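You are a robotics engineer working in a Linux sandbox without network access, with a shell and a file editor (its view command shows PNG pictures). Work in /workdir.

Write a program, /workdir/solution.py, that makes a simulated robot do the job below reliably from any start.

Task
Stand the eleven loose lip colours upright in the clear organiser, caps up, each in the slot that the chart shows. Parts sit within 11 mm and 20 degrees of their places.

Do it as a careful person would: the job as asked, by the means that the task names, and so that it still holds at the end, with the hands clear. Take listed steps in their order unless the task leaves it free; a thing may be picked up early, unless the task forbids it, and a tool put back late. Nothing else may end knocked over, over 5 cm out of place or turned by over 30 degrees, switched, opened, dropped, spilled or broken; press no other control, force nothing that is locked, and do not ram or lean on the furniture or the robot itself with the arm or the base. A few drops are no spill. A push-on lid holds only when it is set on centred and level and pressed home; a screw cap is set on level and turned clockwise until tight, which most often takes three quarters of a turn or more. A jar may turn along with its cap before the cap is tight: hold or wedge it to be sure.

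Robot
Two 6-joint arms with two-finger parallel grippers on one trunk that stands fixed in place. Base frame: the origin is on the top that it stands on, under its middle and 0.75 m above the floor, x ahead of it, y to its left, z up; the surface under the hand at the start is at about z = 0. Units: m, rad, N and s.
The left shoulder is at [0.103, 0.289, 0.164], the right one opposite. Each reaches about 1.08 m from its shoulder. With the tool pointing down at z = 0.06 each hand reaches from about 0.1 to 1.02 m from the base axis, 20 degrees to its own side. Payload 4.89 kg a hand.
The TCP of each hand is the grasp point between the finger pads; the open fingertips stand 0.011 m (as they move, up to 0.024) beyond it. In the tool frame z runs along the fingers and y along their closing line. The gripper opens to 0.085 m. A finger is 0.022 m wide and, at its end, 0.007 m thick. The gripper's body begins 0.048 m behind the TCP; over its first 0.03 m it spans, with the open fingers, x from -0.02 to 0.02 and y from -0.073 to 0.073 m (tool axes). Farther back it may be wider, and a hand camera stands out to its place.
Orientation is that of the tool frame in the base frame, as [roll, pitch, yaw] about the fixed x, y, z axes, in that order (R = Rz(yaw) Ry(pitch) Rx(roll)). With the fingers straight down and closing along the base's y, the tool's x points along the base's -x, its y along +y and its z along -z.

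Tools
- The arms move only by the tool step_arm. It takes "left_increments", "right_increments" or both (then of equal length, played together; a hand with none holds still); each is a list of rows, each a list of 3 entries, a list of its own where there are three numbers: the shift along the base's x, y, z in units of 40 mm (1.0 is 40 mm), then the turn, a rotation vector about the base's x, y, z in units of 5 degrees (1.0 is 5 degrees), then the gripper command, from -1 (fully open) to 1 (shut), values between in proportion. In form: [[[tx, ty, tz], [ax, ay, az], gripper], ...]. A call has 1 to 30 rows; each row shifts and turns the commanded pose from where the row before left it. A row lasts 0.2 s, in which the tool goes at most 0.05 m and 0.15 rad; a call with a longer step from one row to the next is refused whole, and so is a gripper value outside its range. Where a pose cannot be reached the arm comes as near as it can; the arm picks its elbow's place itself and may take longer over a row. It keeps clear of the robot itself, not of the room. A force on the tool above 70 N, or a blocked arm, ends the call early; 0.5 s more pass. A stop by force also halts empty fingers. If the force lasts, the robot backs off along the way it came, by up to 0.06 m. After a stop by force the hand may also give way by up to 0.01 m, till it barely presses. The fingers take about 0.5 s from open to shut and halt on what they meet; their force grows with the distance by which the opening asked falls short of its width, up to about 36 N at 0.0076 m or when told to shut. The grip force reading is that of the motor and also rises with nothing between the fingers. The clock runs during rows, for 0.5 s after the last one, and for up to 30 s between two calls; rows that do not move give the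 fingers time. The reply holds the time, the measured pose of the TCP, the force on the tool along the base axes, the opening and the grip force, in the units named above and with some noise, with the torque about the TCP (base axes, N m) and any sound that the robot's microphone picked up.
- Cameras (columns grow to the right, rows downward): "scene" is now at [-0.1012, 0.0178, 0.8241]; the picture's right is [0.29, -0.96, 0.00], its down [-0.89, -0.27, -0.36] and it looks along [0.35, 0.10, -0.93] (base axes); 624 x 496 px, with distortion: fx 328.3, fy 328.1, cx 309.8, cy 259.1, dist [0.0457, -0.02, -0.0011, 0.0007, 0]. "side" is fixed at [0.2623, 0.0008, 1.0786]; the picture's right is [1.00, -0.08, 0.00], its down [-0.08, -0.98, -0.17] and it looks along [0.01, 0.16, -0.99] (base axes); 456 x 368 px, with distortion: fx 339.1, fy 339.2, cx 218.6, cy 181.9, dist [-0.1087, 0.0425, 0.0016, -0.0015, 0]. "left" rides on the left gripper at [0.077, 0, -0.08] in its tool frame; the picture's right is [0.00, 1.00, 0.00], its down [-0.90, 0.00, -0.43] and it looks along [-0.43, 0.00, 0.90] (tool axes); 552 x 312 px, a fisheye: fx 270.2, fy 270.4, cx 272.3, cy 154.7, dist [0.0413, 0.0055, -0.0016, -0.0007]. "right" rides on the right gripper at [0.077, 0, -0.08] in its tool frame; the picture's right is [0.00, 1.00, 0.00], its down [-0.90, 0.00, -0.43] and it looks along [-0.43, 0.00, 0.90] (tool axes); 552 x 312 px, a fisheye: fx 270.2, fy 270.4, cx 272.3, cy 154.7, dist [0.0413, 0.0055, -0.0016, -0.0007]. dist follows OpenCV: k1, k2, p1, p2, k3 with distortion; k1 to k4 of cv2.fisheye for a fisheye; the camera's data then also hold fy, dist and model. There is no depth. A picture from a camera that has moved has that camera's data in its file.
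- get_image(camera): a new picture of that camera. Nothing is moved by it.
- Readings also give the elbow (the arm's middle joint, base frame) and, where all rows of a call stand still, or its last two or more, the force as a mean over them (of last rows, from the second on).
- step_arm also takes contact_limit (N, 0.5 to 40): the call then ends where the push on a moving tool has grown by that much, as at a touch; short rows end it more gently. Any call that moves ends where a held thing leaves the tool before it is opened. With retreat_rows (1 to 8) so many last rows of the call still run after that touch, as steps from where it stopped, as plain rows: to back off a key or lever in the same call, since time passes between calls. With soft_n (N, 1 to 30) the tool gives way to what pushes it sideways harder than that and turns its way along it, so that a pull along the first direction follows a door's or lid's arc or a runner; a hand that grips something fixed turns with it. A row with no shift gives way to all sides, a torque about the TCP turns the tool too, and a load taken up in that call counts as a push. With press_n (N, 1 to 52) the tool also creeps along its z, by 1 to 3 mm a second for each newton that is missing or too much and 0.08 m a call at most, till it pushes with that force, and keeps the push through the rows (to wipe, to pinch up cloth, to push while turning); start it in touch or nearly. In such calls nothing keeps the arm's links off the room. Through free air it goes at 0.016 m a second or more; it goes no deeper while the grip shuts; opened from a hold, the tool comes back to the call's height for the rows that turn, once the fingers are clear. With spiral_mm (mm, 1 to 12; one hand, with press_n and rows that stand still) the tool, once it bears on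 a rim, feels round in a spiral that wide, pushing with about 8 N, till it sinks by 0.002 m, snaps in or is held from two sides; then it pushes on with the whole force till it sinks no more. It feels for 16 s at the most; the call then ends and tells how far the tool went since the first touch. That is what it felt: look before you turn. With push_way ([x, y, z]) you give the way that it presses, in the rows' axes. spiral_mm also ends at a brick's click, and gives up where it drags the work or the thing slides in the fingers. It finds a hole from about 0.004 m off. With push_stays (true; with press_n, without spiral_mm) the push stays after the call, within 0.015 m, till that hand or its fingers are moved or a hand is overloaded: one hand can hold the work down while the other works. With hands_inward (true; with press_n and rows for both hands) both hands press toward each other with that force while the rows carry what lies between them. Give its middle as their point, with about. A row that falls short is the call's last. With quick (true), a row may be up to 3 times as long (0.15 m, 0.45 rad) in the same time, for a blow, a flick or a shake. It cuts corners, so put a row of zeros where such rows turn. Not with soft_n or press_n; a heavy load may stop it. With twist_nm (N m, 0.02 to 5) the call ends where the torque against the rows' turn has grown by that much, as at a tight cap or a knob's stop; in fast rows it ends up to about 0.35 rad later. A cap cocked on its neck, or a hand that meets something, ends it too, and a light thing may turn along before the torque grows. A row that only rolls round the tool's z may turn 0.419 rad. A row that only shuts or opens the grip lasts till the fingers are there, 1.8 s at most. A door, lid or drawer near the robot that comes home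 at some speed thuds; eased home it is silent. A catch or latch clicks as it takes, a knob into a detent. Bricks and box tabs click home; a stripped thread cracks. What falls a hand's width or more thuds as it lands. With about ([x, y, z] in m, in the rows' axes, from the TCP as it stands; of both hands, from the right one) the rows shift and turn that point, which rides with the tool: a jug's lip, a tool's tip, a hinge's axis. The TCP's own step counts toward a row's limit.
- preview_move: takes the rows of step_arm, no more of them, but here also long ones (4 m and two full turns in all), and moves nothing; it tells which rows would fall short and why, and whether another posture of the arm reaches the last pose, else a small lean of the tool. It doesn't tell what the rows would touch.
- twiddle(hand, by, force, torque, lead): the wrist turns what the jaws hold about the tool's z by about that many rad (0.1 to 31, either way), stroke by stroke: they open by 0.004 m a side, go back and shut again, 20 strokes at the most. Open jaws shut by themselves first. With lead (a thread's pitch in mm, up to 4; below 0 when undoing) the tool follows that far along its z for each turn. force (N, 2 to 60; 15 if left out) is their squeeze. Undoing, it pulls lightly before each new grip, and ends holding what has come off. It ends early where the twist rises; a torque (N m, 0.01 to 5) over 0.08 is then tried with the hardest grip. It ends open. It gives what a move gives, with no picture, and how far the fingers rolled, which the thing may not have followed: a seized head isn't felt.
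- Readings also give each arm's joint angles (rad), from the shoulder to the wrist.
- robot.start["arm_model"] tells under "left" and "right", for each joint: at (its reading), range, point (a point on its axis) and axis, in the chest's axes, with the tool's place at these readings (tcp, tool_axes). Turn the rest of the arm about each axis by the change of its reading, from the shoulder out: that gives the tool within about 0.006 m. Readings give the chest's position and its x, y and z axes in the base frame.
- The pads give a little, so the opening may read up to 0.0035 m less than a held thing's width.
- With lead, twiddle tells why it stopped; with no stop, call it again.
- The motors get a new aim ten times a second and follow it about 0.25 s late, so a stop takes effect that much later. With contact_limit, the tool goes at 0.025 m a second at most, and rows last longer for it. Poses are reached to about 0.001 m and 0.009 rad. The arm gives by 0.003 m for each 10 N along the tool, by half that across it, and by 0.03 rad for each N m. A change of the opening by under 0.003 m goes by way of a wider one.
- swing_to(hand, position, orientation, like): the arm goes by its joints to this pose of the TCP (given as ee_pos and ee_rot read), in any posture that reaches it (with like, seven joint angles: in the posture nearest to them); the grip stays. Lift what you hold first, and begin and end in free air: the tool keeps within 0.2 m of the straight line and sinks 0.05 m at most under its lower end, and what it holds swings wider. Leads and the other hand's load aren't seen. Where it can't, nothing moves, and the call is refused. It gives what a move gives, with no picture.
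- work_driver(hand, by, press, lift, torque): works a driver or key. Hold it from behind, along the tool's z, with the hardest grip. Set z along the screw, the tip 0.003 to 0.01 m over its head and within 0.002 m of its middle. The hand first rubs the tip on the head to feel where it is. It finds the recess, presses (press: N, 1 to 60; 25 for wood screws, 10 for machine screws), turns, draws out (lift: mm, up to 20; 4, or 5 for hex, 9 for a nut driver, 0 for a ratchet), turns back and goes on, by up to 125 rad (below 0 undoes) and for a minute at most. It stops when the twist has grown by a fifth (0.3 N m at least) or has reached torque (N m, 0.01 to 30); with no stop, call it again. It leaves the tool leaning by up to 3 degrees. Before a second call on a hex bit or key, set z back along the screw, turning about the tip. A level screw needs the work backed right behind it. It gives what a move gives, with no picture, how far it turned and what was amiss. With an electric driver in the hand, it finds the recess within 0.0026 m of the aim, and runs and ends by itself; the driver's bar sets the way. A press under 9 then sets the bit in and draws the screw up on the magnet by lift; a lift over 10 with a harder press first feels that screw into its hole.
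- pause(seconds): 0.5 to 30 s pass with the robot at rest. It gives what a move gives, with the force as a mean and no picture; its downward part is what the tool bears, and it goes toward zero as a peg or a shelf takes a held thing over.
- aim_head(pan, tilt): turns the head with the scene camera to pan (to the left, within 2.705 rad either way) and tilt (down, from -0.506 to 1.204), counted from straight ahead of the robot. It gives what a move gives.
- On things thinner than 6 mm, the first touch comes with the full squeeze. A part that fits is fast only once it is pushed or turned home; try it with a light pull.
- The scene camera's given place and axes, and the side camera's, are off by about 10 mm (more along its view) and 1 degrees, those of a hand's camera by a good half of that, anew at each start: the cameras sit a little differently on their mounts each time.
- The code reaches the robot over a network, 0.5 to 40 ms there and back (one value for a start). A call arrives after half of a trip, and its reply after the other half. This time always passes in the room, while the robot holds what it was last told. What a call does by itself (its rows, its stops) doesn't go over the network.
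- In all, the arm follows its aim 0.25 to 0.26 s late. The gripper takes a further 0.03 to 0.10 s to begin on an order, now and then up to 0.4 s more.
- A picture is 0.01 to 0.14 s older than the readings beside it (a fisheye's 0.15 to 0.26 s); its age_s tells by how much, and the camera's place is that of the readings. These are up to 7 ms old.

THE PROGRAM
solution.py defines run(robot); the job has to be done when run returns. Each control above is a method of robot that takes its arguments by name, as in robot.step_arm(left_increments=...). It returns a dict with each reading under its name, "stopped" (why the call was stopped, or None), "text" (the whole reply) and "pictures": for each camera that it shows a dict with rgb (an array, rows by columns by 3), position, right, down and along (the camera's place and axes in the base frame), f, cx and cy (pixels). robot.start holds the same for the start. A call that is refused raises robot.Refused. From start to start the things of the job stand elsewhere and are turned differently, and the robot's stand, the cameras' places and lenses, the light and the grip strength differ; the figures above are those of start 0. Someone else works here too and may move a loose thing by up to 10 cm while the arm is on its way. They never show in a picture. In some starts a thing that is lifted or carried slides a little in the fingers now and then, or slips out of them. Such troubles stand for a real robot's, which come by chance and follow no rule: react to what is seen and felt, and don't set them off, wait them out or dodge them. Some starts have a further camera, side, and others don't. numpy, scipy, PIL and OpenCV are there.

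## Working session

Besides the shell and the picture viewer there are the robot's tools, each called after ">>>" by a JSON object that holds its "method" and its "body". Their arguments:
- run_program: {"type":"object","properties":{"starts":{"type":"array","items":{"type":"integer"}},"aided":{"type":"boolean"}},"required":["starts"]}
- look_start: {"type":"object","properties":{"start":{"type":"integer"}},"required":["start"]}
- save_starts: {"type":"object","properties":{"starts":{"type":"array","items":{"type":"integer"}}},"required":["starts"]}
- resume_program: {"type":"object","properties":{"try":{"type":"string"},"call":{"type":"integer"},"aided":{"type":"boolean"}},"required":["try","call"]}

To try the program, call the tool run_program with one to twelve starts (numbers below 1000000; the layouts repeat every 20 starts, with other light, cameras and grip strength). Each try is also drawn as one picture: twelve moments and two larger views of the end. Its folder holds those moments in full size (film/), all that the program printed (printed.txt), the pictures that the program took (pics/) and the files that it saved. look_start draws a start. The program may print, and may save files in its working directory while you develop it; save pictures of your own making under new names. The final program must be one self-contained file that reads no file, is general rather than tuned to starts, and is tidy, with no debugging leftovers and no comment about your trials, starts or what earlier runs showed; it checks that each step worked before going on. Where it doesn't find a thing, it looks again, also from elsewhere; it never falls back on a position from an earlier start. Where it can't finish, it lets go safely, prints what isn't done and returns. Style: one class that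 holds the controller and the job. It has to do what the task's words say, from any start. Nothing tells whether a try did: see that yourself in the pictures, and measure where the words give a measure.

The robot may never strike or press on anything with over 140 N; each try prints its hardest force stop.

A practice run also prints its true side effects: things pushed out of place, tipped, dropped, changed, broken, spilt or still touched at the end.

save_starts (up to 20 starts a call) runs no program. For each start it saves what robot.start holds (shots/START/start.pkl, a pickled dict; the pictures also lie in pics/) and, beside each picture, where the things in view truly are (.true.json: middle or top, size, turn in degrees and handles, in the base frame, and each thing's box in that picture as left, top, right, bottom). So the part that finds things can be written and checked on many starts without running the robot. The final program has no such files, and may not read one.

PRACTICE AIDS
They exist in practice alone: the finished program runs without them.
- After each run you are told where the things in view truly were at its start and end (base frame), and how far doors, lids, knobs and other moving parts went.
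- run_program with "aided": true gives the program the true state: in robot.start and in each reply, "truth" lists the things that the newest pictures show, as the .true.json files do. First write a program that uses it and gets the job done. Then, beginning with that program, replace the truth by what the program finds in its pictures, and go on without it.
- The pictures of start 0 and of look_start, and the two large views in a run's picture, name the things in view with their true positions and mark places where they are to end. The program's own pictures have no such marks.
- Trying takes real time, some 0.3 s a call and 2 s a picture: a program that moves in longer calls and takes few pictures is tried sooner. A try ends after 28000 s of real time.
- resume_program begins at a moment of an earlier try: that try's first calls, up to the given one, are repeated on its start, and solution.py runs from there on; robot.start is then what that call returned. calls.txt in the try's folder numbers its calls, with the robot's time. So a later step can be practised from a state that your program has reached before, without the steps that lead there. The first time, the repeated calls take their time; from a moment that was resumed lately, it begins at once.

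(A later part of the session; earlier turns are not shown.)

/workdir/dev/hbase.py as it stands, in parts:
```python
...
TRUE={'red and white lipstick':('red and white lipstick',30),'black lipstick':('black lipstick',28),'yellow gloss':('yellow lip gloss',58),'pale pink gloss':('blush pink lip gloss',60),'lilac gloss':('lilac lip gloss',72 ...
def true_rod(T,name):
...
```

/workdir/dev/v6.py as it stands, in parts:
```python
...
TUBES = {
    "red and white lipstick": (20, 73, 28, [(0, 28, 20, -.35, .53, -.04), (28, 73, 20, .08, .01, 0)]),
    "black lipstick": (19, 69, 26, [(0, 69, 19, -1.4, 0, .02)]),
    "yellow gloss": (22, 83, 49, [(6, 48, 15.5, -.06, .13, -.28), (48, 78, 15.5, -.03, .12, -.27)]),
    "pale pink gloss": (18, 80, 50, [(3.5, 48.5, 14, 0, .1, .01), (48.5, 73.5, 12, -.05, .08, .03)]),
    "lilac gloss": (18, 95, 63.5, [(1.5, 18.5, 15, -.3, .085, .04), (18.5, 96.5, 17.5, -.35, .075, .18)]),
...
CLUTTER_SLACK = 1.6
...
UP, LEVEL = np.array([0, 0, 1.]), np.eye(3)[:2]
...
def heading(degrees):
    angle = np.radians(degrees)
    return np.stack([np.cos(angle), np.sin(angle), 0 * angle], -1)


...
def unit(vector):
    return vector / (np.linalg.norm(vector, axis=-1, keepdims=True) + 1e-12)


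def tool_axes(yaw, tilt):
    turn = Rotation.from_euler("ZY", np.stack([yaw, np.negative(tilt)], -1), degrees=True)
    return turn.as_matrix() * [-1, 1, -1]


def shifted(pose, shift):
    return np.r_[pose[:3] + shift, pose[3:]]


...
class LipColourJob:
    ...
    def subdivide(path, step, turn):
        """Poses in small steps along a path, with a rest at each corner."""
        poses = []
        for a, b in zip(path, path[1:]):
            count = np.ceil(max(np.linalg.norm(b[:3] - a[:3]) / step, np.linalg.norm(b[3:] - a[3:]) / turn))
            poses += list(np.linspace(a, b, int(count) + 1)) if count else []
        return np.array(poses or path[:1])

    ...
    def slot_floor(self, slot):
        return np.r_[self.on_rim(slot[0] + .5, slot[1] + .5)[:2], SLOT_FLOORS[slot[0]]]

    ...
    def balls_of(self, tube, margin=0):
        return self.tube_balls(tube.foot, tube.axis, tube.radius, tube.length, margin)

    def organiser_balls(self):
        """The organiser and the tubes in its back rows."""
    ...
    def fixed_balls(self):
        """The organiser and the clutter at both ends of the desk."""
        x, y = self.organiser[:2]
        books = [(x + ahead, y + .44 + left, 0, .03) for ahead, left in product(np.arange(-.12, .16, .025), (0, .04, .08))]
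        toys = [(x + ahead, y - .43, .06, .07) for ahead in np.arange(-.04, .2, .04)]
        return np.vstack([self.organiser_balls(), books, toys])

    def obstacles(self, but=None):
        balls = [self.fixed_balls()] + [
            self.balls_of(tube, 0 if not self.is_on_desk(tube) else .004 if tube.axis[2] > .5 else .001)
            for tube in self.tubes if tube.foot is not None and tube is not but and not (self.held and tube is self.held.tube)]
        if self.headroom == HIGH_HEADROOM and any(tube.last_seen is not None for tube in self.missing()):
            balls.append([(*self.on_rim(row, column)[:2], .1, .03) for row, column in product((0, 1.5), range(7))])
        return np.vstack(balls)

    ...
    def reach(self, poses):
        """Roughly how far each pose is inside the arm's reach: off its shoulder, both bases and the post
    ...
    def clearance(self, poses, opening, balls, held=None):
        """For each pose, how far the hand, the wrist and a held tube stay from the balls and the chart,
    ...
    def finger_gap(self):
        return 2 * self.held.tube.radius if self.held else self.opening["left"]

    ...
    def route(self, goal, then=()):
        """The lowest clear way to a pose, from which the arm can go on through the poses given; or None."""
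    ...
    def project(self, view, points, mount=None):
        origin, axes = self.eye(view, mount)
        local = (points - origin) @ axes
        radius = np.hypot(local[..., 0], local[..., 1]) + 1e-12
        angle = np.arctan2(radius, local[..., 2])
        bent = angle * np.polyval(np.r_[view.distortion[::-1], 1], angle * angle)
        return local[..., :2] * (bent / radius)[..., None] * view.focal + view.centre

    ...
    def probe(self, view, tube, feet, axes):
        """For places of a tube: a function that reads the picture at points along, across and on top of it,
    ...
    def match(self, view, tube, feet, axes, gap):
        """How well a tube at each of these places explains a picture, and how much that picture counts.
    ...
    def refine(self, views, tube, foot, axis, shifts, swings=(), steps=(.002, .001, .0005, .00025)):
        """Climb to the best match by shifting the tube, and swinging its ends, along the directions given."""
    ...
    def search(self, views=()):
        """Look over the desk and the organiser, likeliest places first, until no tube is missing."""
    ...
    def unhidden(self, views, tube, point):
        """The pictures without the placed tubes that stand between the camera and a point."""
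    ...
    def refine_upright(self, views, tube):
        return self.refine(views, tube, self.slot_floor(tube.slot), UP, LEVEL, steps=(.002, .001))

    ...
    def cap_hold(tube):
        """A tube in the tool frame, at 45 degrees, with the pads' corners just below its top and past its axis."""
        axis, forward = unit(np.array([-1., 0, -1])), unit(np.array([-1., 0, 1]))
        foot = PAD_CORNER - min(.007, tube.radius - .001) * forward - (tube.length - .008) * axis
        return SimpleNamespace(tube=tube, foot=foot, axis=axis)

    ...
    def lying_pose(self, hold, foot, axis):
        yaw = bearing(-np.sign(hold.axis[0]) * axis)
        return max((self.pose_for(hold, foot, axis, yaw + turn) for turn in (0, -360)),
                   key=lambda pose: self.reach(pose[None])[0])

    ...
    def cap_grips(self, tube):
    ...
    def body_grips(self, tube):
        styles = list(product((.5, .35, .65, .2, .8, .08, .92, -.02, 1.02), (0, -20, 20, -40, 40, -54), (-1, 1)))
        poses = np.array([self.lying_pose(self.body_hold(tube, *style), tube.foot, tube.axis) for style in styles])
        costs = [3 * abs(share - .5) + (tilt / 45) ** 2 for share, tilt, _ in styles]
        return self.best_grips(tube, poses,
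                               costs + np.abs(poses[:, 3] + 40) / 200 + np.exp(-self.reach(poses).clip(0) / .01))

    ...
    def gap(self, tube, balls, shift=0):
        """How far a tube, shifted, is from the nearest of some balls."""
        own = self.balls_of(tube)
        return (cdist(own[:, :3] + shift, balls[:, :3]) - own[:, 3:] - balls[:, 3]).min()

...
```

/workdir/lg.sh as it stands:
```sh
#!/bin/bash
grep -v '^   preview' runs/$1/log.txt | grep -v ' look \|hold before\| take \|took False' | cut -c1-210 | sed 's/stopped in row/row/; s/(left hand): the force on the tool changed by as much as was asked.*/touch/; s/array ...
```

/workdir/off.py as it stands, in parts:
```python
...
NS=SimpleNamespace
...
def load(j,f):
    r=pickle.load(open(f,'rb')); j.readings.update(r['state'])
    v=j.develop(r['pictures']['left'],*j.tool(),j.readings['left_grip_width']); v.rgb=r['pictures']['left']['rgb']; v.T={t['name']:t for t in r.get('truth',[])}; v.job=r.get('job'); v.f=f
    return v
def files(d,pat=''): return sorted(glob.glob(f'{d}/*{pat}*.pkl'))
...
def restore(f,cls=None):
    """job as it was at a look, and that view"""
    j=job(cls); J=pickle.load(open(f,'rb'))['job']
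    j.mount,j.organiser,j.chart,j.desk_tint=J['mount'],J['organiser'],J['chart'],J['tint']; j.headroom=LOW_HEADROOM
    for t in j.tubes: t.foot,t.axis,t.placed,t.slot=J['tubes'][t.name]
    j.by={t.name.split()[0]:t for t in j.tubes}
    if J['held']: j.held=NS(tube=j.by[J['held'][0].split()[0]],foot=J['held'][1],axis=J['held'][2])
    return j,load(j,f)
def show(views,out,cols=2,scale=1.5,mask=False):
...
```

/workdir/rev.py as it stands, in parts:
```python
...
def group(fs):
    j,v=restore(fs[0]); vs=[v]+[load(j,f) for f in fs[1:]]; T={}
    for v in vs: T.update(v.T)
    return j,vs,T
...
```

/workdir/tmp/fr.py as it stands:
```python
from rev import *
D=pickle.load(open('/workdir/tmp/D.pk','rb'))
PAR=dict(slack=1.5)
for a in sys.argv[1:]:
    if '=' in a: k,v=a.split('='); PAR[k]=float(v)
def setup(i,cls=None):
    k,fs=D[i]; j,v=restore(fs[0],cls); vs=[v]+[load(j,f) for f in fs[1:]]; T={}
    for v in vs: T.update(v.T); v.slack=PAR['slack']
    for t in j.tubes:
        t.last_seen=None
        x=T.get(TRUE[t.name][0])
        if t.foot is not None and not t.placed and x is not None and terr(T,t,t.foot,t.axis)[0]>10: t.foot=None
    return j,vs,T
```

```bash
cd /workdir; ./lg.sh 023_start34 | awk '$1>=165 && $1<=345' | cut -c1-170 | head -60; echo ======; ./lg.sh 023_start19 | tail -32 | cut -c1-170
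```

```text
 169 260.0 571 REV red and white lipstick desk true [-19,35,10] t90 err [0.7,2.8,0.0]
 169 260.0 571 inspect red and white lipstick (([ 0.272,-0.142,0.01 ]),([-0.24,0.97,0. ])) true [-19,35,10] t90 err [0.7,2.8,0.0]
 169 260.0 572 MAKE ROOM red and white lipstick
 177 279.0 597 inspect black lipstick (([ 0.259,-0.053,0. ]),([0.,0.,1.])) true [-29,112,14] t0 err [0.9,0.2,0.0]
 183 288.2 609 took True [0.245,-0.052,0.058,-0.149,36.096] w 0.0195
 189 300.2 629 laid [0.317,0.047,0.053,75.206,-53.973]
 189 300.2 629 review 5 red and white lipstick
 213 321.6 675 REV red and white lipstick desk true [-19,35,10] t90 err [-0.1,2.6,0.0]
 213 321.6 675 inspect red and white lipstick (([ 0.273,-0.142,0.01 ]),([-0.34,0.94,0. ])) true [-19,35,10] t90 err [-0.1,2.6,0.0]
 218 340.3 691 took True [0.248,-0.071,0.027,-70.107,-0.0] w 0.0196
 224 349.2 703 laid [0.336,0.164,0.056,-89.988,0.057]
 228 357.5 716 inspect red and white lipstick (([0.334,0.084,0.01 ]),([-0.02,1. ,0. ])) true [49,264,10] t90 err [-1.9,-0.2,0.0]
 233 368.5 726 took True [0.334,0.12,0.026,-88.785,-0.0] w 0.0193
 239 376.1 737 laid [0.337,0.126,0.056,-89.988,-0.0]
 243 384.3 748 inspect red and white lipstick (([0.336,0.089,0.01 ]),([-0.06,1. ,0. ])) true [50,269,10] t90 err [-1.6,-0.5,0.0]
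 248 396.1 760 took True [0.334,0.125,0.026,-86.837,-0.115] w 0.0196
 254 403.4 771 laid [0.337,0.124,0.055,-89.874,-0.172]
 258 411.6 785 inspect red and white lipstick (([0.337,0.087,0.01 ]),([-0.1 ,0.99,0. ])) true [49,268,10] t90 err [-1.0,-0.6,0.0]
 263 423.0 799 took True [0.332,0.123,0.025,-84.201,-0.115] w 0.0199
 269 430.4 811 laid [0.336,0.124,0.056,-89.702,-0.0]
 273 438.5 822 inspect red and white lipstick (([0.335,0.089,0.01 ]),([-0.06,1. ,0. ])) true [49,269,10] t90 err [-1.9,-0.2,0.0]
 278 449.4 837 took True [0.332,0.126,0.026,-86.493,-0.115] w 0.0196
 284 456.4 848 laid [0.337,0.125,0.058,-89.874,-0.0]
 288 464.3 859 inspect red and white lipstick (([0.336,0.087,0.01 ]),([-0.08,1. ,0. ])) true [50,267,10] t90 err [-1.8,-0.3,0.0]
 293 475.0 872 took True [0.335,0.122,0.025,-85.29,0.115] w 0.0199
 299 482.5 885 laid [0.337,0.124,0.055,-90.218,0.286]
 303 490.7 900 inspect red and white lipstick (([0.336,0.088,0.01 ]),([-0.06,1. ,0. ])) true [50,269,10] t90 err [-1.9,-0.6,0.0]
 308 502.3 915 took True [0.334,0.124,0.026,-86.608,-0.229] w 0.0198
 314 509.8 929 laid [0.337,0.125,0.056,-90.103,-0.0]
 314 509.8 929 TROUBLE the red and white lipstick cannot be got ready
 318 515.7 938 inspect rose gloss (([0.216,0.11 ,0.006]),([-1. ,-0.02,0. ])) true [-106,275,7] t90 err [0.0,-0.3,-0.5]
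 323 521.2 946 took True [0.168,0.109,0.027,1.008,-0.344] w 0.0131
 329 531.6 966 laid [0.266,0.075,0.056,-105.0,-0.286]
 333 539.5 978 inspect rose gloss (([0.255,0.027,0.006]),([0.25,0.97,0. ])) true [-24,227,7] t90 err [0.8,-0.9,-0.5]
 339 545.8 986 took True [0.279,0.12,0.027,75.378,-44.92] w 0.0128
 343 551.7 1000 hold true [-3,-10,81] t0 err [0.4,-0.6,-0.4]
======
 ~~~~~~~~~~~~~~~~^^^^^^
 File "solution.py",line 1413,in put_away
 self.make_room(tube)
 ~~~~~~~~~~~~~~^^^^^^
 File "solution.py",line 1559,in make_room
 s.say('MAKE ROOM',tube.name); super().make_room(tube)
 ~~~~~~~~~~~~~~~~~^^^^^^
 File "solution.py",line 1227,in make_room
 raise RuntimeError(f"the fingers have no room at the {tube.name}")
RuntimeError: the fingers have no room at the cherry gloss

During handling of the above exception,another exception occurred:

Traceback (most recent call last):
 File "solution.py",line 1577,in finish
 with contextlib.redirect_stdout(out): j.run()
 ~~~~~^^
 File "solution.py",line 1448,in run
 tube.failures += not self.attempt(self.put_away,tube)
 ~~~~~~~~~~~~^^^^^^^^^^^^^^^^^^^^^
 File "solution.py",line 1572,in attempt
 return super().attempt(logged)
 ~~~~~~~~~~~~~~~^^^^^^^^
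 File "solution.py",line 1419,in attempt
 step(*arguments)
 ~~~~^^^^^^^^^^^^
 File "solution.py",line 1570,in logged
 if s.troubles>s.MOST: raise GiveUp()
 ^^^^^^^^^^^^^^
<run_path>.GiveUp

 999 1649.8 3317 end; previews 218
```

```bash
cd /workdir; awk '$1>=218 && $1<=250' runs/023_start34/log.txt | cut -c1-190 | head -40; echo; awk '$1>=935 && $1<=945' runs/023_start19/log.txt | cut -c1-190 | head -40; cat off.py
```

```text
 218  340.3  691   took True [0.248, -0.071, 0.027, -70.107, -0.0] w 0.0196
 224  349.2  703   laid [0.336, 0.164, 0.056, -89.988, 0.057]
 228  357.5  715 look 47 <genexpr> [0.337, 0.207, 0.07, 90.218, -44.92]
 228  357.5  716 inspect red and white lipstick (array([0.334, 0.084, 0.01 ]), array([-0.02,  1.  ,  0.  ])) true [49, 264, 10] t90 err [-1.9, -0.2, 0.0]
 228  357.5  716 take red and white lipstick 0
 228  357.5  716   took False [0.337, 0.207, 0.07, 90.218, -44.92] w 0.0323
 228  357.5  717 take red and white lipstick 77
 233  368.5  726   took True [0.334, 0.12, 0.026, -88.785, -0.0] w 0.0193
 239  376.1  737   laid [0.337, 0.126, 0.056, -89.988, -0.0]
 243  384.3  747 look 48 <genexpr> [0.336, 0.206, 0.07, 90.103, -44.92]
 243  384.3  748 inspect red and white lipstick (array([0.336, 0.089, 0.01 ]), array([-0.06,  1.  ,  0.  ])) true [50, 269, 10] t90 err [-1.6, -0.5, 0.0]
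 243  384.3  748 take red and white lipstick 0
 243  384.3  748   took False [0.336, 0.206, 0.07, 90.103, -44.92] w 0.0320
 243  384.3  749 take red and white lipstick 81
 248  396.1  760   took True [0.334, 0.125, 0.026, -86.837, -0.115] w 0.0196

 935 1487.6 2831 look 168 <genexpr> [0.339, -0.204, 0.142, 49.48, 28.304]
 935 1487.6 2867   REV pale pink gloss off true [20, 45, 40] t46 err [-1.5, 0.2, 0.9]
 935 1487.6 2867   REV lilac gloss desk true [31, -112, 8] t89 err [0.6, -0.4, 1.0]
 935 1487.6 2867   REV rose gloss PLACED true [42, -3, 41] t27 err [-2.5, -8.4, 2.0]
 935 1487.6 2867   REV cherry gloss off true [19, -27, 38] t30 err [-0.5, -1.0, 0.8]
 935 1487.6 2867 inspect lilac gloss (array([ 0.387, -0.251,  0.009]), array([-0.48, -0.88,  0.  ])) true [31, -112, 8] t89 err [0.6, -0.4, 1.0]
 935 1487.6 2868 take lilac gloss 26
 940 1523.3 2896   took True [0.365, -0.29, 0.028, 61.627, 19.71] w 0.0162
 940 1523.3 2902    no route [0.363, 0.018, 0.058, -105.0, 19.71]
 940 1523.3 2909    no route [0.363, 0.018, 0.058, -90.0, 19.71]
 940 1523.3 2914    no route [0.363, 0.068, 0.058, -90.0, 19.71]
 940 1523.3 2920    no route [0.363, -0.022, 0.058, -105.0, 19.71]
 940 1523.3 2926    no route [0.363, -0.022, 0.058, -90.0, 19.71]
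 940 1523.3 2932    no route [0.318, 0.018, 0.058, -105.0, 19.71]
 940 1523.3 2937    no route [0.318, 0.018, 0.058, -90.0, 19.71]
 940 1523.3 2941    no route [0.318, 0.068, 0.058, -105.0, 19.71]
 940 1523.3 2941 TROUBLE there is no place to lay the lilac gloss down
 940 1523.3 2946    no route [0.363, 0.018, 0.058, -105.0, 19.71]
 940 1523.3 2951    no route [0.363, 0.018, 0.058, -90.0, 19.71]
 940 1523.3 2956    no route [0.363, 0.068, 0.058, -90.0, 19.71]
 940 1523.3 2962    no route [0.363, -0.022, 0.058, -105.0, 19.71]
 940 1523.3 2966    no route [0.363, -0.022, 0.058, -90.0, 19.71]
 940 1523.3 2971    no route [0.318, 0.018, 0.058, -105.0, 19.71]
 940 1523.3 2976    no route [0.318, 0.018, 0.058, -90.0, 19.71]
 940 1523.3 2982    no route [0.318, 0.068, 0.058, -105.0, 19.71]
 940 1523.3 2982 TROUBLE there is no place to lay the lilac gloss down
 940 1523.3 2989    no route [0.363, 0.018, 0.058, -105.0, 19.71]
 940 1523.3 2994    no route [0.363, 0.018, 0.058, -90.0, 19.71]
 940 1523.3 3000    no route [0.363, 0.068, 0.058, -90.0, 19.71]
 940 1523.3 3005    no route [0.363, -0.022, 0.058, -105.0, 19.71]
 940 1523.3 3010    no route [0.363, -0.022, 0.058, -90.0, 19.71]
 940 1523.3 3016    no route [0.318, 0.018, 0.058, -105.0, 19.71]
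 940 1523.3 3022    no route [0.318, 0.018, 0.058, -90.0, 19.71]
 940 1523.3 3027    no route [0.318, 0.068, 0.058, -105.0, 19.71]
 940 1523.3 3027 TROUBLE there is no place to lay the lilac gloss down
import sys,pickle,glob,time,re
import os
src=open(os.environ.get('SRC','/workdir/dev/main.py')).read()
hb=open('/workdir/dev/hbase.py').read()
exec(src); exec(hb[:hb.index('class Spy')])
NS=SimpleNamespace
START=pickle.load(open('/workdir/shots/0/start.pkl','rb'))
def job(cls=None):
    return (cls or LipColourJob)(NS(start=START))
def load(j,f):
    r=pickle.load(open(f,'rb')); j.readings.update(r['state'])
    v=j.develop(r['pictures']['left'],*j.tool(),j.readings['left_grip_width']); v.rgb=r['pictures']['left']['rgb']; v.T={t['name']:t for t in r.get('truth',[])}; v.job=r.get('job'); v.f=f
    return v
def files(d,pat=''): return sorted(glob.glob(f'{d}/*{pat}*.pkl'))
GOOD=sorted(glob.glob('/workdir/runs/014_*')+glob.glob('/workdir/runs/015_*'))
CAL=pickle.load(open('/workdir/tmp/cal2.pk','rb'))
def ready(d,cls=None):
    j=job(cls); d=d if d.startswith('/') else '/workdir/'+d
    if d in CAL: j.organiser,j.mount,j.desk_tint=CAL[d]
    return j
import json
SLOTS=dict(zip(TUBES,[(0,5),(0,0),(0,2),(0,1),(1,5),(1,4),(1,3),(1,2),(1,1),(1,0),(0,4)]))
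def layout(n,cls=None):
    T={}
    for f in glob.glob(f'/workdir/shots/{n}/pics/*.true.json'):
        x=json.load(open(f)); x=x if isinstance(x,list) else x.get('things',x)
        for t in x: T[t['name']]=t
    j=job(cls); j.T=T; j.headroom=LOW_HEADROOM
    for t in j.tubes:
        r=true_rod(T,t.name); t.slot=SLOTS[t.name]
        if r: t.foot,t.axis=r
    return j
def truth_job(n,cls=None):
    j=layout(n,cls); m=np.mean([t.foot+t.axis*t.length/2 for t in j.tubes if t.axis[2]<.5],0)
    j.m=m; return j
    
def truth_job(n,cls=None):
    j=layout(n,cls); m=np.mean([t.foot+t.axis*t.length/2 for t in j.tubes if t.axis[2]<.5],0)
    o=np.array([.3363,-.0653])+.05*np.round((m[:2]-[.234,.017])/.05)
    j.organiser=np.r_[o,.5,0]; j.chart=np.r_[o+[.125,.184],0,0]; return j
def restore(f,cls=None):
    """job as it was at a look, and that view"""
    j=job(cls); J=pickle.load(open(f,'rb'))['job']
    j.mount,j.organiser,j.chart,j.desk_tint=J['mount'],J['organiser'],J['chart'],J['tint']; j.headroom=LOW_HEADROOM
    for t in j.tubes: t.foot,t.axis,t.placed,t.slot=J['tubes'][t.name]
    j.by={t.name.split()[0]:t for t in j.tubes}
    if J['held']: j.held=NS(tube=j.by[J['held'][0].split()[0]],foot=J['held'][1],axis=J['held'][2])
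    return j,load(j,f)
def show(views,out,cols=2,scale=1.5,mask=False):
    ims=[]
    for v in views:
        im=v.rgb.astype(np.float32); im=im*(150/np.median(im))
        if mask: im=im*(.5+.5*v.valid[...,None])
        im=cv2.resize(np.clip(im,0,255).astype(np.uint8),None,fx=scale,fy=scale,interpolation=cv2.INTER_CUBIC)
        for pts,col in getattr(v,'marks',[]):
            for p in pts: cv2.circle(im,tuple(int(x) for x in (p+.5)*scale),1,col,-1)
        if getattr(v,'crop',None) is not None: x0,y0,x1,y1=[int(c*scale) for c in v.crop]; im=im[y0:y1,x0:x1].copy()
        cv2.putText(im,getattr(v,'label',v.f.split('/')[-1]),(4,14),0,.45,(255,255,0),1); ims.append(im)
    while len(ims)%cols: ims.append(ims[0]*0)
    cv2.imwrite(out,np.vstack([np.hstack(ims[i:i+cols]) for i in range(0,len(ims),cols)])[...,::-1])
```

```bash
cd /workdir; cat > tmp/g1.py <<'E'
from off import *
j,v=restore(files('runs/023_start34','048')[0])
t=j.by['red']
for o in j.tubes: print(o.name,None if o.foot is None else np.round(o.foot,3),np.round(o.axis,2),o.placed)
t.foot=np.array([.336,.089,.01]); t.axis=unit(np.array([-.06,1,0]))
print(j.organiser)
for ax in (unit(np.array([-.06,1,0])),heading(90),heading(75)):
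  t.axis=ax
  p=j.lying_pose(j.cap_hold(t),t.foot,t.axis); b=j.obstacles(but=t)
  print(np.round(p,3),j.reach(p[None]),j.clearance(p[None],2*t.radius,b), j.clearance(p[None],2*t.radius,j.fixed_balls()))
E
python tmp/g1.py; ls runs/023_start19/*.pkl | tail -3
```

```text
red and white lipstick [0.337 0.089 0.01 ] [0. 1. 0.] False
black lipstick [ 0.303 -0.008  0.01 ] [0.26 0.97 0.  ] False
yellow gloss [0.199 0.186 0.011] [-0.99 -0.1   0.  ] False
pale pink gloss [ 0.21  -0.208  0.009] [-1.    0.04  0.  ] False
lilac gloss [ 0.209 -0.334  0.009] [-0.95  0.31  0.  ] False
grey gloss [ 0.24  -0.004  0.008] [-0.99 -0.15  0.  ] False
rose gloss [0.216 0.111 0.006] [-1.   -0.02  0.  ] False
mauve gloss [0.218 0.042 0.008] [-0.99 -0.1   0.  ] False
coral gloss [ 0.255 -0.252  0.007] [-1.    0.02  0.  ] False
nude gloss [ 0.233 -0.174  0.006] [-1.    0.05  0.  ] False
cherry gloss [ 0.251 -0.109  0.008] [-0.99 -0.12  0.  ] False
[ 0.28670296 -0.16491953  0.61642739  0.        ]
[ 3.3200e-01  1.6300e-01  2.8000e-02  9.3434e+01 -4.5000e+01] [-0.01040202] (array([0.01251736]), array([0.003])) (array([0.01251736]), array([0.003]))
[ 3.36e-01  1.63e-01  2.80e-02  9.00e+01 -4.50e+01] [0.00347302] (array([0.01363563]), array([0.003])) (array([0.01363563]), array([0.003]))
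[ 3.55e-01  1.61e-01  2.80e-02  7.50e+01 -4.50e+01] [0.06681582] (array([-0.00076663]), array([0.003])) (array([-0.00076663]), array([0.003]))
runs/023_start19/179_rev20_<genexpr>.pkl
runs/023_start19/180_rev20_<genexpr>.pkl
runs/023_start19/181_rev20_<genexpr>.pkl
```

```bash
cd /workdir; grep -c preview runs/023_start19/log.txt; awk '$1==940 || $1=="preview"' runs/023_start19/log.txt | grep -n preview | tail -3 | cut -c1-200; cat > tmp/g2.py <<'E'
from off import *
j,v=restore(files('runs/023_start19','169')[0])
for o in j.tubes: print(o.name,None if o.foot is None else np.round(o.foot,3),np.round(o.axis,2),o.placed)
print(j.held, j.organiser)
j,v=restore(files('runs/023_start19','168')[0])
t=j.by['lilac']; t.foot=np.array([.387,-.251,.009]); t.axis=unit(np.array([-.48,-.88,0]))
here=np.array([0.365, -0.29, 0.028, 61.627, 19.71])
j.pose=lambda hand='left': here
place,axes=here[:3],tool_axes(here[3],here[4])
j.held=NS(tube=t,foot=(t.foot-place)@axes*[1,0,1],axis=unit(t.axis@axes*[1,0,1]))
b=j.obstacles()
goal=np.array([0.363, 0.018, 0.058, -105.0, 19.71])
for h in np.arange(0,.25,.02):
    p=shifted(here,h*UP)[None]; print(round(h,2),j.reach(p),j.clearance(p,j.finger_gap(),b,j.held))
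print(j.reach(goal[None]),j.clearance(goal[None],j.finger_gap(),b,j.held))
j.objection=lambda p:''
print(j.route(goal))
E
python tmp/g2.py
```

```text
10
7:   preview left hand would fall short: row 1, 2 (row 1: joint 3 at its end (1 is at the shoulder); short by 0.021 m and 0.0 rad; another posture of the arm reach
8:   preview left hand would fall short: row 1, 2 (row 1: joint 3 at its end (1 is at the shoulder); short by 0.021 m and 0.0 rad; another posture of the arm reach
9:   preview left hand would fall short: row 8 (row 8: the arm would meet the robot's body; short by 0.019 m and 0.0 rad; no clear posture reaches the last pose fr
red and white lipstick [ 0.353 -0.235  0.003] [0. 0. 1.] True
black lipstick [ 0.349 -0.104  0.003] [0. 0. 1.] True
yellow gloss [ 0.351 -0.156  0.003] [0. 0. 1.] True
pale pink gloss [ 0.334 -0.125  0.021] [0.74 0.02 0.67] False
lilac gloss None [-0.48 -0.88  0.  ] False
grey gloss [ 0.378 -0.208  0.008] [0. 0. 1.] True
rose gloss [ 0.378 -0.181  0.008] [0. 0. 1.] True
mauve gloss [ 0.377 -0.155  0.008] [0. 0. 1.] True
coral gloss [ 0.309 -0.274  0.007] [-1.    0.08  0.  ] False
nude gloss [ 0.292 -0.165  0.006] [-0.99  0.1   0.  ] False
cherry gloss [ 0.347 -0.212  0.007] [0.26 0.39 0.88] False
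None [ 0.3382969  -0.16959562  1.80281955  0.        ]
0.0 [0.09302929] (array([0.00160213]), array([5.20417043e-18]))
0.02 [0.09302929] (array([0.00099169]), array([0.02]))
0.04 [0.09302929] (array([0.0027164]), array([0.04]))
0.06 [0.09302929] (array([0.0134948]), array([0.06]))
0.08 [0.09302929] (array([0.01348877]), array([0.08]))
0.1 [0.09302929] (array([0.01349486]), array([0.1]))
0.12 [0.09302929] (array([0.01486183]), array([0.12]))
0.14 [0.09302929] (array([0.02647721]), array([0.14]))
0.16 [0.09302929] (array([0.03]), array([0.16]))
0.18 [0.09302929] (array([0.03]), array([0.18]))
0.2 [0.09302929] (array([0.03]), array([0.2]))
0.22 [0.09302929] (array([0.03]), array([0.22]))
0.24 [0.09302929] (array([0.03]), array([0.24]))
[0.15] (array([0.03]), array([0.03]))
None
```

```bash
cd /workdir; cat >> tmp/g2.py <<'E'
print('---')
for h in np.arange(0,.06,.004):
    p=shifted(here,h*UP)[None]; print(round(h,3),np.round(j.clearance(p,j.finger_gap(),b,j.held)[0],4),np.round(j.clearance(p,j.finger_gap(),j.organiser_balls(),j.held)[0],4))
path=[here,shifted(here,.2*UP),np.r_[goal[:2],.228,goal[3:]],goal]
P=j.subdivide(path,.008,4); print(np.round(j.reach(P),3)[25:-22:3]); print(np.round(j.clearance(P,j.finger_gap(),b,j.held)[0],3)[::3])
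E
python tmp/g2.py | sed -n '/---/,$p'
```

```text
---
0.0 [0.0016] [0.0016]
0.004 [0.0006] [0.0006]
0.008 [0.0005] [0.0005]
0.012 [0.0011] [0.0011]
0.016 [0.0009] [0.0009]
0.02 [0.001] [0.001]
0.024 [0.0006] [0.0006]
0.028 [0.001] [0.001]
0.032 [0.0007] [0.0007]
0.036 [0.0009] [0.0009]
0.04 [0.0027] [0.0027]
0.044 [0.0059] [0.0059]
0.048 [0.0085] [0.0085]
0.052 [0.0116] [0.0116]
0.056 [0.0135] [0.0135]
[0.093 0.109 0.134 0.15  0.15  0.15  0.15  0.15  0.15  0.15  0.15  0.15
 0.15  0.15  0.15 ]
[0.002 0.001 0.008 0.013 0.013 0.015 0.03  0.03  0.03  0.03  0.03  0.03
 0.03  0.03  0.03  0.03  0.03  0.03  0.03  0.03  0.03  0.03  0.03  0.03
 0.03  0.03  0.03  0.03  0.03  0.03  0.03 ]
```

```bash
cd /workdir; for r in 19 33; do grep -n 'review [0-9]' runs/023_start$r/log.txt | awk '{print $2,$5,$6,$7}' | tr '\n' ';'; echo; done; cat > tmp/g3.py <<'E'
from off import *
import sys
def views_of(run,k):
    fs=files('runs/'+run,'rev%02d'%k); j,v=restore(fs[0]); vs=[load(j,f) for f in fs]
    for v in vs: v.slack=CLUTTER_SLACK
    T={}
    for v in vs: T.update(v.T)
    return j,vs,T
if __name__=='__main__':
  for run,k,name in (('023_start19',int(sys.argv[1]),'rose'),('023_start33',int(sys.argv[2]),'rose')):
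    j,vs,T=views_of(run,k); t=j.by[name]; f,a=true_rod(T,t.name); floor=j.slot_floor(t.slot)
    print(run,np.round((f-floor)*1e3,1),np.round(a,2))
    u=j.unhidden(vs,t,floor)
    up=j.refine_upright(u,t); print(' upright',up.score,up.shown,np.round((up.foot-floor)*1e3,1))
    le=j.refine(u,t,f,a,LEVEL,LEVEL,steps=(.002,.001)); print(' true',le.score,le.shown,np.round((le.foot-floor)*1e3,1),np.round(le.axis,2))
    print(' per view',[np.round(np.ravel(j.match(v,t,le.foot[None],le.axis[None],.001)),2).tolist() for v in u])
    print(' per view up',[np.round(np.ravel(j.match(v,t,up.foot[None],up.axis[None],.001)),2).tolist() for v in u])
    for v in vs:
        v.marks=[(j.project(v,f+a*np.linspace(0,t.length,12)[:,None]),(0,255,0))]; c=j.project(v,floor+.05*UP); v.crop=np.r_[c-[80,70],c+[80,70]].clip(0).astype(int); 
        v.crop=[v.crop[0],v.crop[1],v.crop[0]+160,v.crop[1]+140]
    show(vs,f'tmp/g3_{run}.png',3,2.5)
E
```

```text
93 review 1 None;117 review 2 mauve;150 review 3 None;210 review 4 None;238 review 5 mauve;414 review 6 None;438 review 7 pale;462 review 8 pale;514 review 9 None;611 review 10 None;635 review 11 cherry;659 review 12 cherry;709 review 13 lilac;763 review 14 None;795 review 15 lilac;863 review 16 pale;887 review 17 cherry;911 review 18 lilac;951 review 19 pale;975 review 20 cherry;
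135 review 1 None;159 review 2 pale;255 review 3 None;279 review 4 mauve;461 review 5 None;485 review 6 cherry;564 review 7 lilac;628 review 8 pale;656 review 9 pale;723 review 10 None;
```

```bash
cd /workdir; python tmp/g3.py 11 6
```

```text
023_start19 [-4.8 -6.7  1.5] [0.26 0.35 0.9 ]
 upright 0.18579910687384818 2.414029825933735 [-3.  3.  0.]
 true 0.21130885657043239 2.3554912822965006 [ -9.1 -13.1   0.4] [0.18 0.34 0.92]
 per view [[0.12, 0.43], [0.35, 0.0], [0.15, 0.0], [0.21, 0.35], [0.27, 0.78], [0.16, 0.78]]
 per view up [[0.13, 0.18], [0.23, 0.0], [0.22, 0.04], [0.22, 0.71], [0.2, 0.7], [0.13, 0.81]]
023_start33 [-5.7 -5.8  2.1] [0.31 0.35 0.88]
 upright 0.34170262591770606 1.3200791748941176 [ 0. -1.  0.]
 true 0.3508265602362557 1.1566164077838557 [ -7.  -10.1   3.6] [0.34 0.4  0.85]
 per view [[0.33, 0.42], [0.75, 0.0], [0.38, 0.0], [0.31, 0.0], [0.33, 0.6], [0.4, 0.19]]
 per view up [[0.32, 0.2], [0.05, 0.0], [0.14, 0.0], [0.27, 0.11], [0.32, 0.51], [0.34, 0.36]]
```

View /workdir/tmp/g3_023_start33.png

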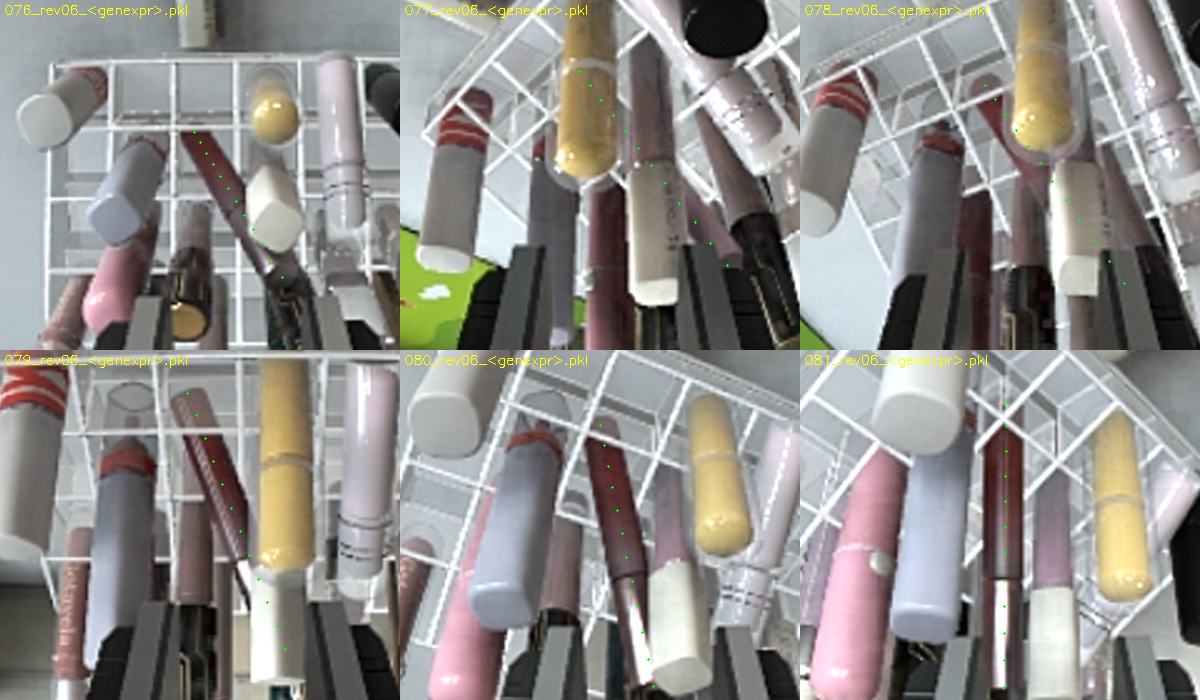

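```bash
cd /workdir; cat > tmp/g4.py <<'E'
from off import *
from tmp.g3 import views_of
from itertools import combinations
for run,k,name in (('023_start19',8,'pale'),('023_start19',12,'pale'),('023_start19',12,'cherry'),('023_start33',3,'pale'),('023_start33',9,'pale'),('023_start33',9,'rose'),('023_start19',12,'rose'),('023_start21',6,'mauve'),('023_start32',5,'pale')):
    j,vs,T=views_of(run,k); t=j.by[name]
    if t.placed: t.foot,t.axis=true_rod(T,t.name); t.placed=False
    print(run,k,name,np.round(t.axis,2),'cap',len(j.cap_grips(t)),'body',len(j.body_grips(t)))
    near=[o for o in j.tubes if o is not t and o.foot is not None and j.gap(t,j.balls_of(o))<.02]
    print('   near',[(o.name.split()[0],round(j.gap(t,j.balls_of(o))*1e3),len(j.cap_grips(o)),len(j.body_grips(o))) for o in near])
    for n in (1,2):
      for os_ in combinations(near,n):
        was=[o.foot for o in os_]
        for o in os_: o.foot=None
        c,b=len(j.cap_grips(t)),len(j.body_grips(t))
        for o,f in zip(os_,was): o.foot=f
        if c or b: print('      without',[o.name.split()[0] for o in os_],c,b)
E
python tmp/g4.py
```

```text
023_start19 8 pale [0.72 0.02 0.7 ] cap 0 body 0
   near [('yellow', 8, 5, 13), ('mauve', 12, 1, 3)]
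      without ['yellow'] 0 8
      without ['yellow', 'mauve'] 0 18
023_start19 12 pale [0.73 0.02 0.69] cap 0 body 0
   near [('yellow', 8, 4, 13), ('mauve', 11, 0, 3)]
      without ['yellow'] 0 9
      without ['yellow', 'mauve'] 0 19
023_start19 12 cherry [0.25 0.38 0.89] cap 0 body 0
   near [('red', 4, 8, 19), ('yellow', 14, 4, 13), ('grey', 4, 1, 3), ('rose', -9, 0, 0), ('mauve', 7, 0, 3)]
      without ['red', 'grey'] 0 5
      without ['grey', 'rose'] 0 8
023_start33 3 pale [0.71 0.01 0.7 ] cap 0 body 1
   near [('black', 6, 9, 12)]
      without ['black'] 0 18
023_start33 9 pale [0.69 0.03 0.72] cap 0 body 0
   near [('black', 6, 8, 15), ('yellow', 8, 5, 18), ('mauve', 12, 2, 3)]
      without ['mauve'] 0 2
      without ['black', 'yellow'] 0 1
      without ['black', 'mauve'] 0 2
      without ['yellow', 'mauve'] 0 2
023_start33 9 rose [ 0.46 -0.09  0.88] cap 0 body 0
   near [('yellow', 6, 5, 18), ('grey', 18, 0, 1), ('mauve', 4, 5, 8)]
023_start19 12 rose [0.26 0.35 0.9 ] cap 0 body 0
   near [('yellow', 19, 4, 13), ('pale', 18, 0, 0), ('grey', 6, 2, 4), ('mauve', 2, 0, 3), ('cherry', 14, 0, 0)]
023_start21 6 mauve [ 0.23 -0.23  0.95] cap 0 body 0
   near [('pale', 15, 2, 4), ('rose', 5, 4, 10), ('coral', 8, 5, 8)]
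023_start32 5 pale [ 0.24 -0.19  0.95] cap 0 body 0
   near [('black', 8, 8, 16), ('yellow', -1, 1, 10), ('mauve', -1, 0, 3), ('coral', 2, 1, 0), ('nude', 17, 0, 22)]
      without ['yellow', 'coral'] 2 7
```

```bash
cd /workdir; cat tmp/f1.py | head -50; nproc; ls runs/022_start10 | grep rev | head -8; cat > tmp/h1.py <<'E'
from off import *
from tmp.g3 import views_of
from multiprocessing import Pool
def one(a):
    run,k=a
    try: j,vs,T=views_of(run,k)
    except Exception as e: return []
    out=[]
    for t in j.tubes:
        x=T.get(TRUE[t.name][0])
        if t.placed and x: out.append((run,k,t.name.split()[0],x['tilt'],np.round((np.array(x['centre'])-j.slot_floor(t.slot))*1e3).tolist(),len(vs)))
    return out
jobs=sorted({(f.split('/')[1],int(re.search(r'rev(\d\d)',f).group(1))) for f in glob.glob('runs/02[23]_*/*rev*.pkl')})
R=sum(Pool(8).map(one,jobs),[])
pickle.dump(R,open('tmp/h1.pk','wb'))
print(len(jobs),len(R))
seen=set()
for r in R:
    if r[3]>6 and (r[0],r[2],round(r[3]/3)) not in seen: seen.add((r[0],r[2],round(r[3]/3))); print(r)
E
python tmp/h1.py
```

```text
import sys; sys.path.insert(0,'tmp')
from fr import *
from multiprocessing import Pool
PAR['slack']=1.6
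def one(i):
    j,vs,T=setup(i); it=iter(vs+[None]*3); j.look_at=lambda *a: next(it)
    for t in j.tubes:
        if t.foot is not None and not t.placed and not j.is_on_desk(t): t.foot=None
    before={t.name:(t.placed,t.foot is None) for t in j.tubes}; O=j.organiser.copy()
    j.review(); out=[]
    for t in j.tubes:
        x=T.get(TRUE[t.name][0]); P,M=before[t.name]
        if not M and P==t.placed and not(P and x and x['tilt']>15): continue
        if x is None:
            if t.foot is not None: out.append(t.name[:5]+' GHOST')
            continue
        c=np.array(x['centre']); good=np.linalg.norm((c-j.slot_floor(t.slot))[:2])<.011 and x['tilt']<20 and c[2]<.056
        near=j.is_near_organiser([c],.05)
        if t.foot is None: out.append('%s %s'%(t.name[:5],'MISSED t%d'%x['tilt'] if near else 'far')); continue
        e=min(terr(T,t,t.foot,t.axis)[0],terr(T,t,t.foot+t.axis*t.length,-t.axis)[0])
        if t.placed and good: continue
        if not t.placed and not good and e<3: continue
        out.append('%s %s t%d e%.1f%s'%(t.name[:5],'PLACED' if t.placed else 'unplaced' if good else '',x['tilt'],e,' desk'*bool(j.is_on_desk(t))))
    if np.abs(O-j.organiser).max()>0: out.append('ORG %s'%np.round(j.organiser-O,4))
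    return i,out
if __name__=='__main__':
    with Pool(2) as p:
        for r in p.imap(one,range(len(D))):
            if r[1]: print(*r,flush=True)
2
012_rev01_review.pkl
013_rev01_review.pkl
014_rev01_review.pkl
015_rev01_review.pkl
016_rev01_review.pkl
017_rev01_review.pkl
018_rev02_review.pkl
019_rev02_review.pkl
221 1129
('022_start10', 3, 'red', 90, [4.0, 256.0, 8.0], 6)
('022_start10', 16, 'mauve', 14, [3.0, 5.0, 37.0], 6)
('022_start13', 7, 'pale', 21, [4.0, 6.0, 31.0], 6)
('022_start13', 10, 'rose', 25, [4.0, 6.0, 34.0], 6)
('022_start13', 26, 'cherry', 27, [2.0, 11.0, 35.0], 6)
('022_start14', 10, 'yellow', 18, [-4.0, -3.0, 28.0], 6)
('022_start14', 10, 'coral', 33, [-8.0, -7.0, 32.0], 6)
('022_start17', 13, 'yellow', 11, [2.0, 2.0, 29.0], 6)
('022_start17', 14, 'yellow', 10, [2.0, 1.0, 29.0], 6)
('023_start19', 10, 'rose', 26, [4.0, 6.0, 33.0], 6)
('023_start21', 3, 'mauve', 17, [4.0, -4.0, 37.0], 6)
('023_start32', 4, 'pale', 18, [4.0, -5.0, 31.0], 6)
('023_start33', 5, 'rose', 28, [5.0, 7.0, 33.0], 6)
```

```bash
cd /workdir; cat > tmp/h2.py <<'E'
from off import *
from tmp.g3 import views_of
from multiprocessing import Pool
R=pickle.load(open('tmp/h1.pk','rb'))
def rod(j,T,t):
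    x=T[TRUE[t.name][0]]; c=np.array(x['centre']); floor=j.slot_floor(t.slot); tl=np.radians(x['tilt'])
    a=UP if x['tilt']<3 else unit((c-floor)*[1,1,0])*np.sin(tl)+UP*np.cos(tl)
    return c-a*TRUE[t.name][1]/2e3,a
def one(a):
    run,k=a; j,vs,T=views_of(run,k); out=[]
    for t in j.tubes:
        x=T.get(TRUE[t.name][0])
        if not(t.placed and x and x['tilt']<3): continue
        f,ax=rod(j,T,t)
        for i,v in enumerate(j.unhidden(vs,t,f)):
            read=j.probe(v,t,f[None],ax[None])[0]
            for b,(low,high,w,*want) in enumerate(t.bands):
                across=np.array([-.3,0,.3])*w
                tone,valid=read(np.linspace(low+.002,high-.002,7)[None,:,None],across,np.sqrt(w*w/4-across**2))
                ok=valid[0].min(1)>.99
                for s in tone[0].mean(1)[ok]: out.append((t.name,b,i,*s))
    return out
if __name__=='__main__':
    jobs=sorted({r[:2] for r in R if r[5]==6})[::4]
    S=sum(Pool(2).map(one,jobs),[]); pickle.dump(S,open('tmp/h2.pk','wb'))
    for n,(d,l,s,bands) in TUBES.items():
        for b,band in enumerate(bands):
            a=np.array([x[3:] for x in S if x[0]==n and x[1]==b])
            if len(a)>5: print(n[:6],band[:2],'model',band[3:],'seen',np.round(np.median(a,0),2),'iqr',np.round(np.subtract(*np.percentile(a,[75,25],axis=0))/1.35,2),len(a))
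E
time python tmp/h2.py
```

```text
red an (0, 28) model (-0.35, 0.53, -0.04) seen [-0.45  0.42 -0.04] iqr [0.23 0.14 0.02] 673
red an (28, 73) model (0.08, 0.01, 0) seen [-0.3   0.05 -0.03] iqr [0.27 0.03 0.01] 1519
black  (0, 69) model (-1.4, 0, 0.02) seen [-1.55  0.    0.03] iqr [0.41 0.02 0.03] 1201
yellow (6, 48) model (-0.06, 0.13, -0.28) seen [-0.17  0.11 -0.24] iqr [0.18 0.03 0.1 ] 739
yellow (48, 78) model (-0.03, 0.12, -0.27) seen [-0.06  0.11 -0.32] iqr [0.22 0.03 0.07] 1008
pale p (3.5, 48.5) model (0, 0.1, 0.01) seen [0.07 0.05 0.02] iqr [0.13 0.03 0.02] 513
pale p (48.5, 73.5) model (-0.05, 0.08, 0.03) seen [0.06 0.04 0.03] iqr [0.16 0.03 0.02] 734
lilac  (18.5, 96.5) model (-0.35, 0.075, 0.18) seen [-0.55  0.06  0.21] iqr [0.34 0.03 0.03] 133
grey g (11, 25.5) model (-0.52, 0.26, -0.04) seen [-0.75  0.21 -0.01] iqr [0.27 0.25 0.03] 46
grey g (25.5, 33) model (-0.52, 0.52, -0.08) seen [-0.7   0.3  -0.03] iqr [0.32 0.22 0.02] 434
grey g (33, 96.5) model (-0.18, 0.02, 0.04) seen [-0.51  0.03  0.03] iqr [0.32 0.03 0.03] 508
rose g (1, 39) model (-0.5, 0.53, -0.01) seen [-0.7   0.45  0.01] iqr [0.2  0.12 0.02] 471
rose g (39, 62) model (-0.29, 0.26, 0) seen [-0.47  0.23  0.02] iqr [0.22 0.07 0.02] 1182
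rose g (62, 96) model (-0.11, 0.12, -0.04) seen [-0.3   0.12  0.02] iqr [0.11 0.03 0.02] 1275
mauve  (7.5, 64) model (-0.18, 0.19, 0.055) seen [-0.3   0.09  0.03] iqr [0.15 0.07 0.06] 816
mauve  (64, 101) model (0.04, 0.03, -0.05) seen [ 0.    0.01 -0.04] iqr [0.23 0.02 0.02] 1395
coral  (7, 59) model (-0.3, 0.38, -0.045) seen [-0.3   0.17 -0.02] iqr [0.16 0.13 0.02] 363
coral  (59, 97) model (-0.15, 0.07, -0.09) seen [-0.31  0.06 -0.04] iqr [0.13 0.03 0.02] 650
nude g (0, 75.5) model (-0.13, 0.21, -0.075) seen [-0.38  0.19 -0.04] iqr [0.29 0.03 0.02] 277
nude g (75.5, 118) model (-0.14, 0.2, -0.09) seen [ 0.02  0.18 -0.06] iqr [0.15 0.01 0.01] 493
cherry (7.5, 64) model (-0.37, 0.41, 0.005) seen [-0.41  0.22 -0.02] iqr [0.19 0.16 0.03] 504
cherry (64, 101) model (0.02, 0.03, -0.05) seen [-0.05  0.03 -0.06] iqr [0.18 0.03 0.02] 533
real	0m12.090s
user	0m18.276s
sys	0m3.605s
```

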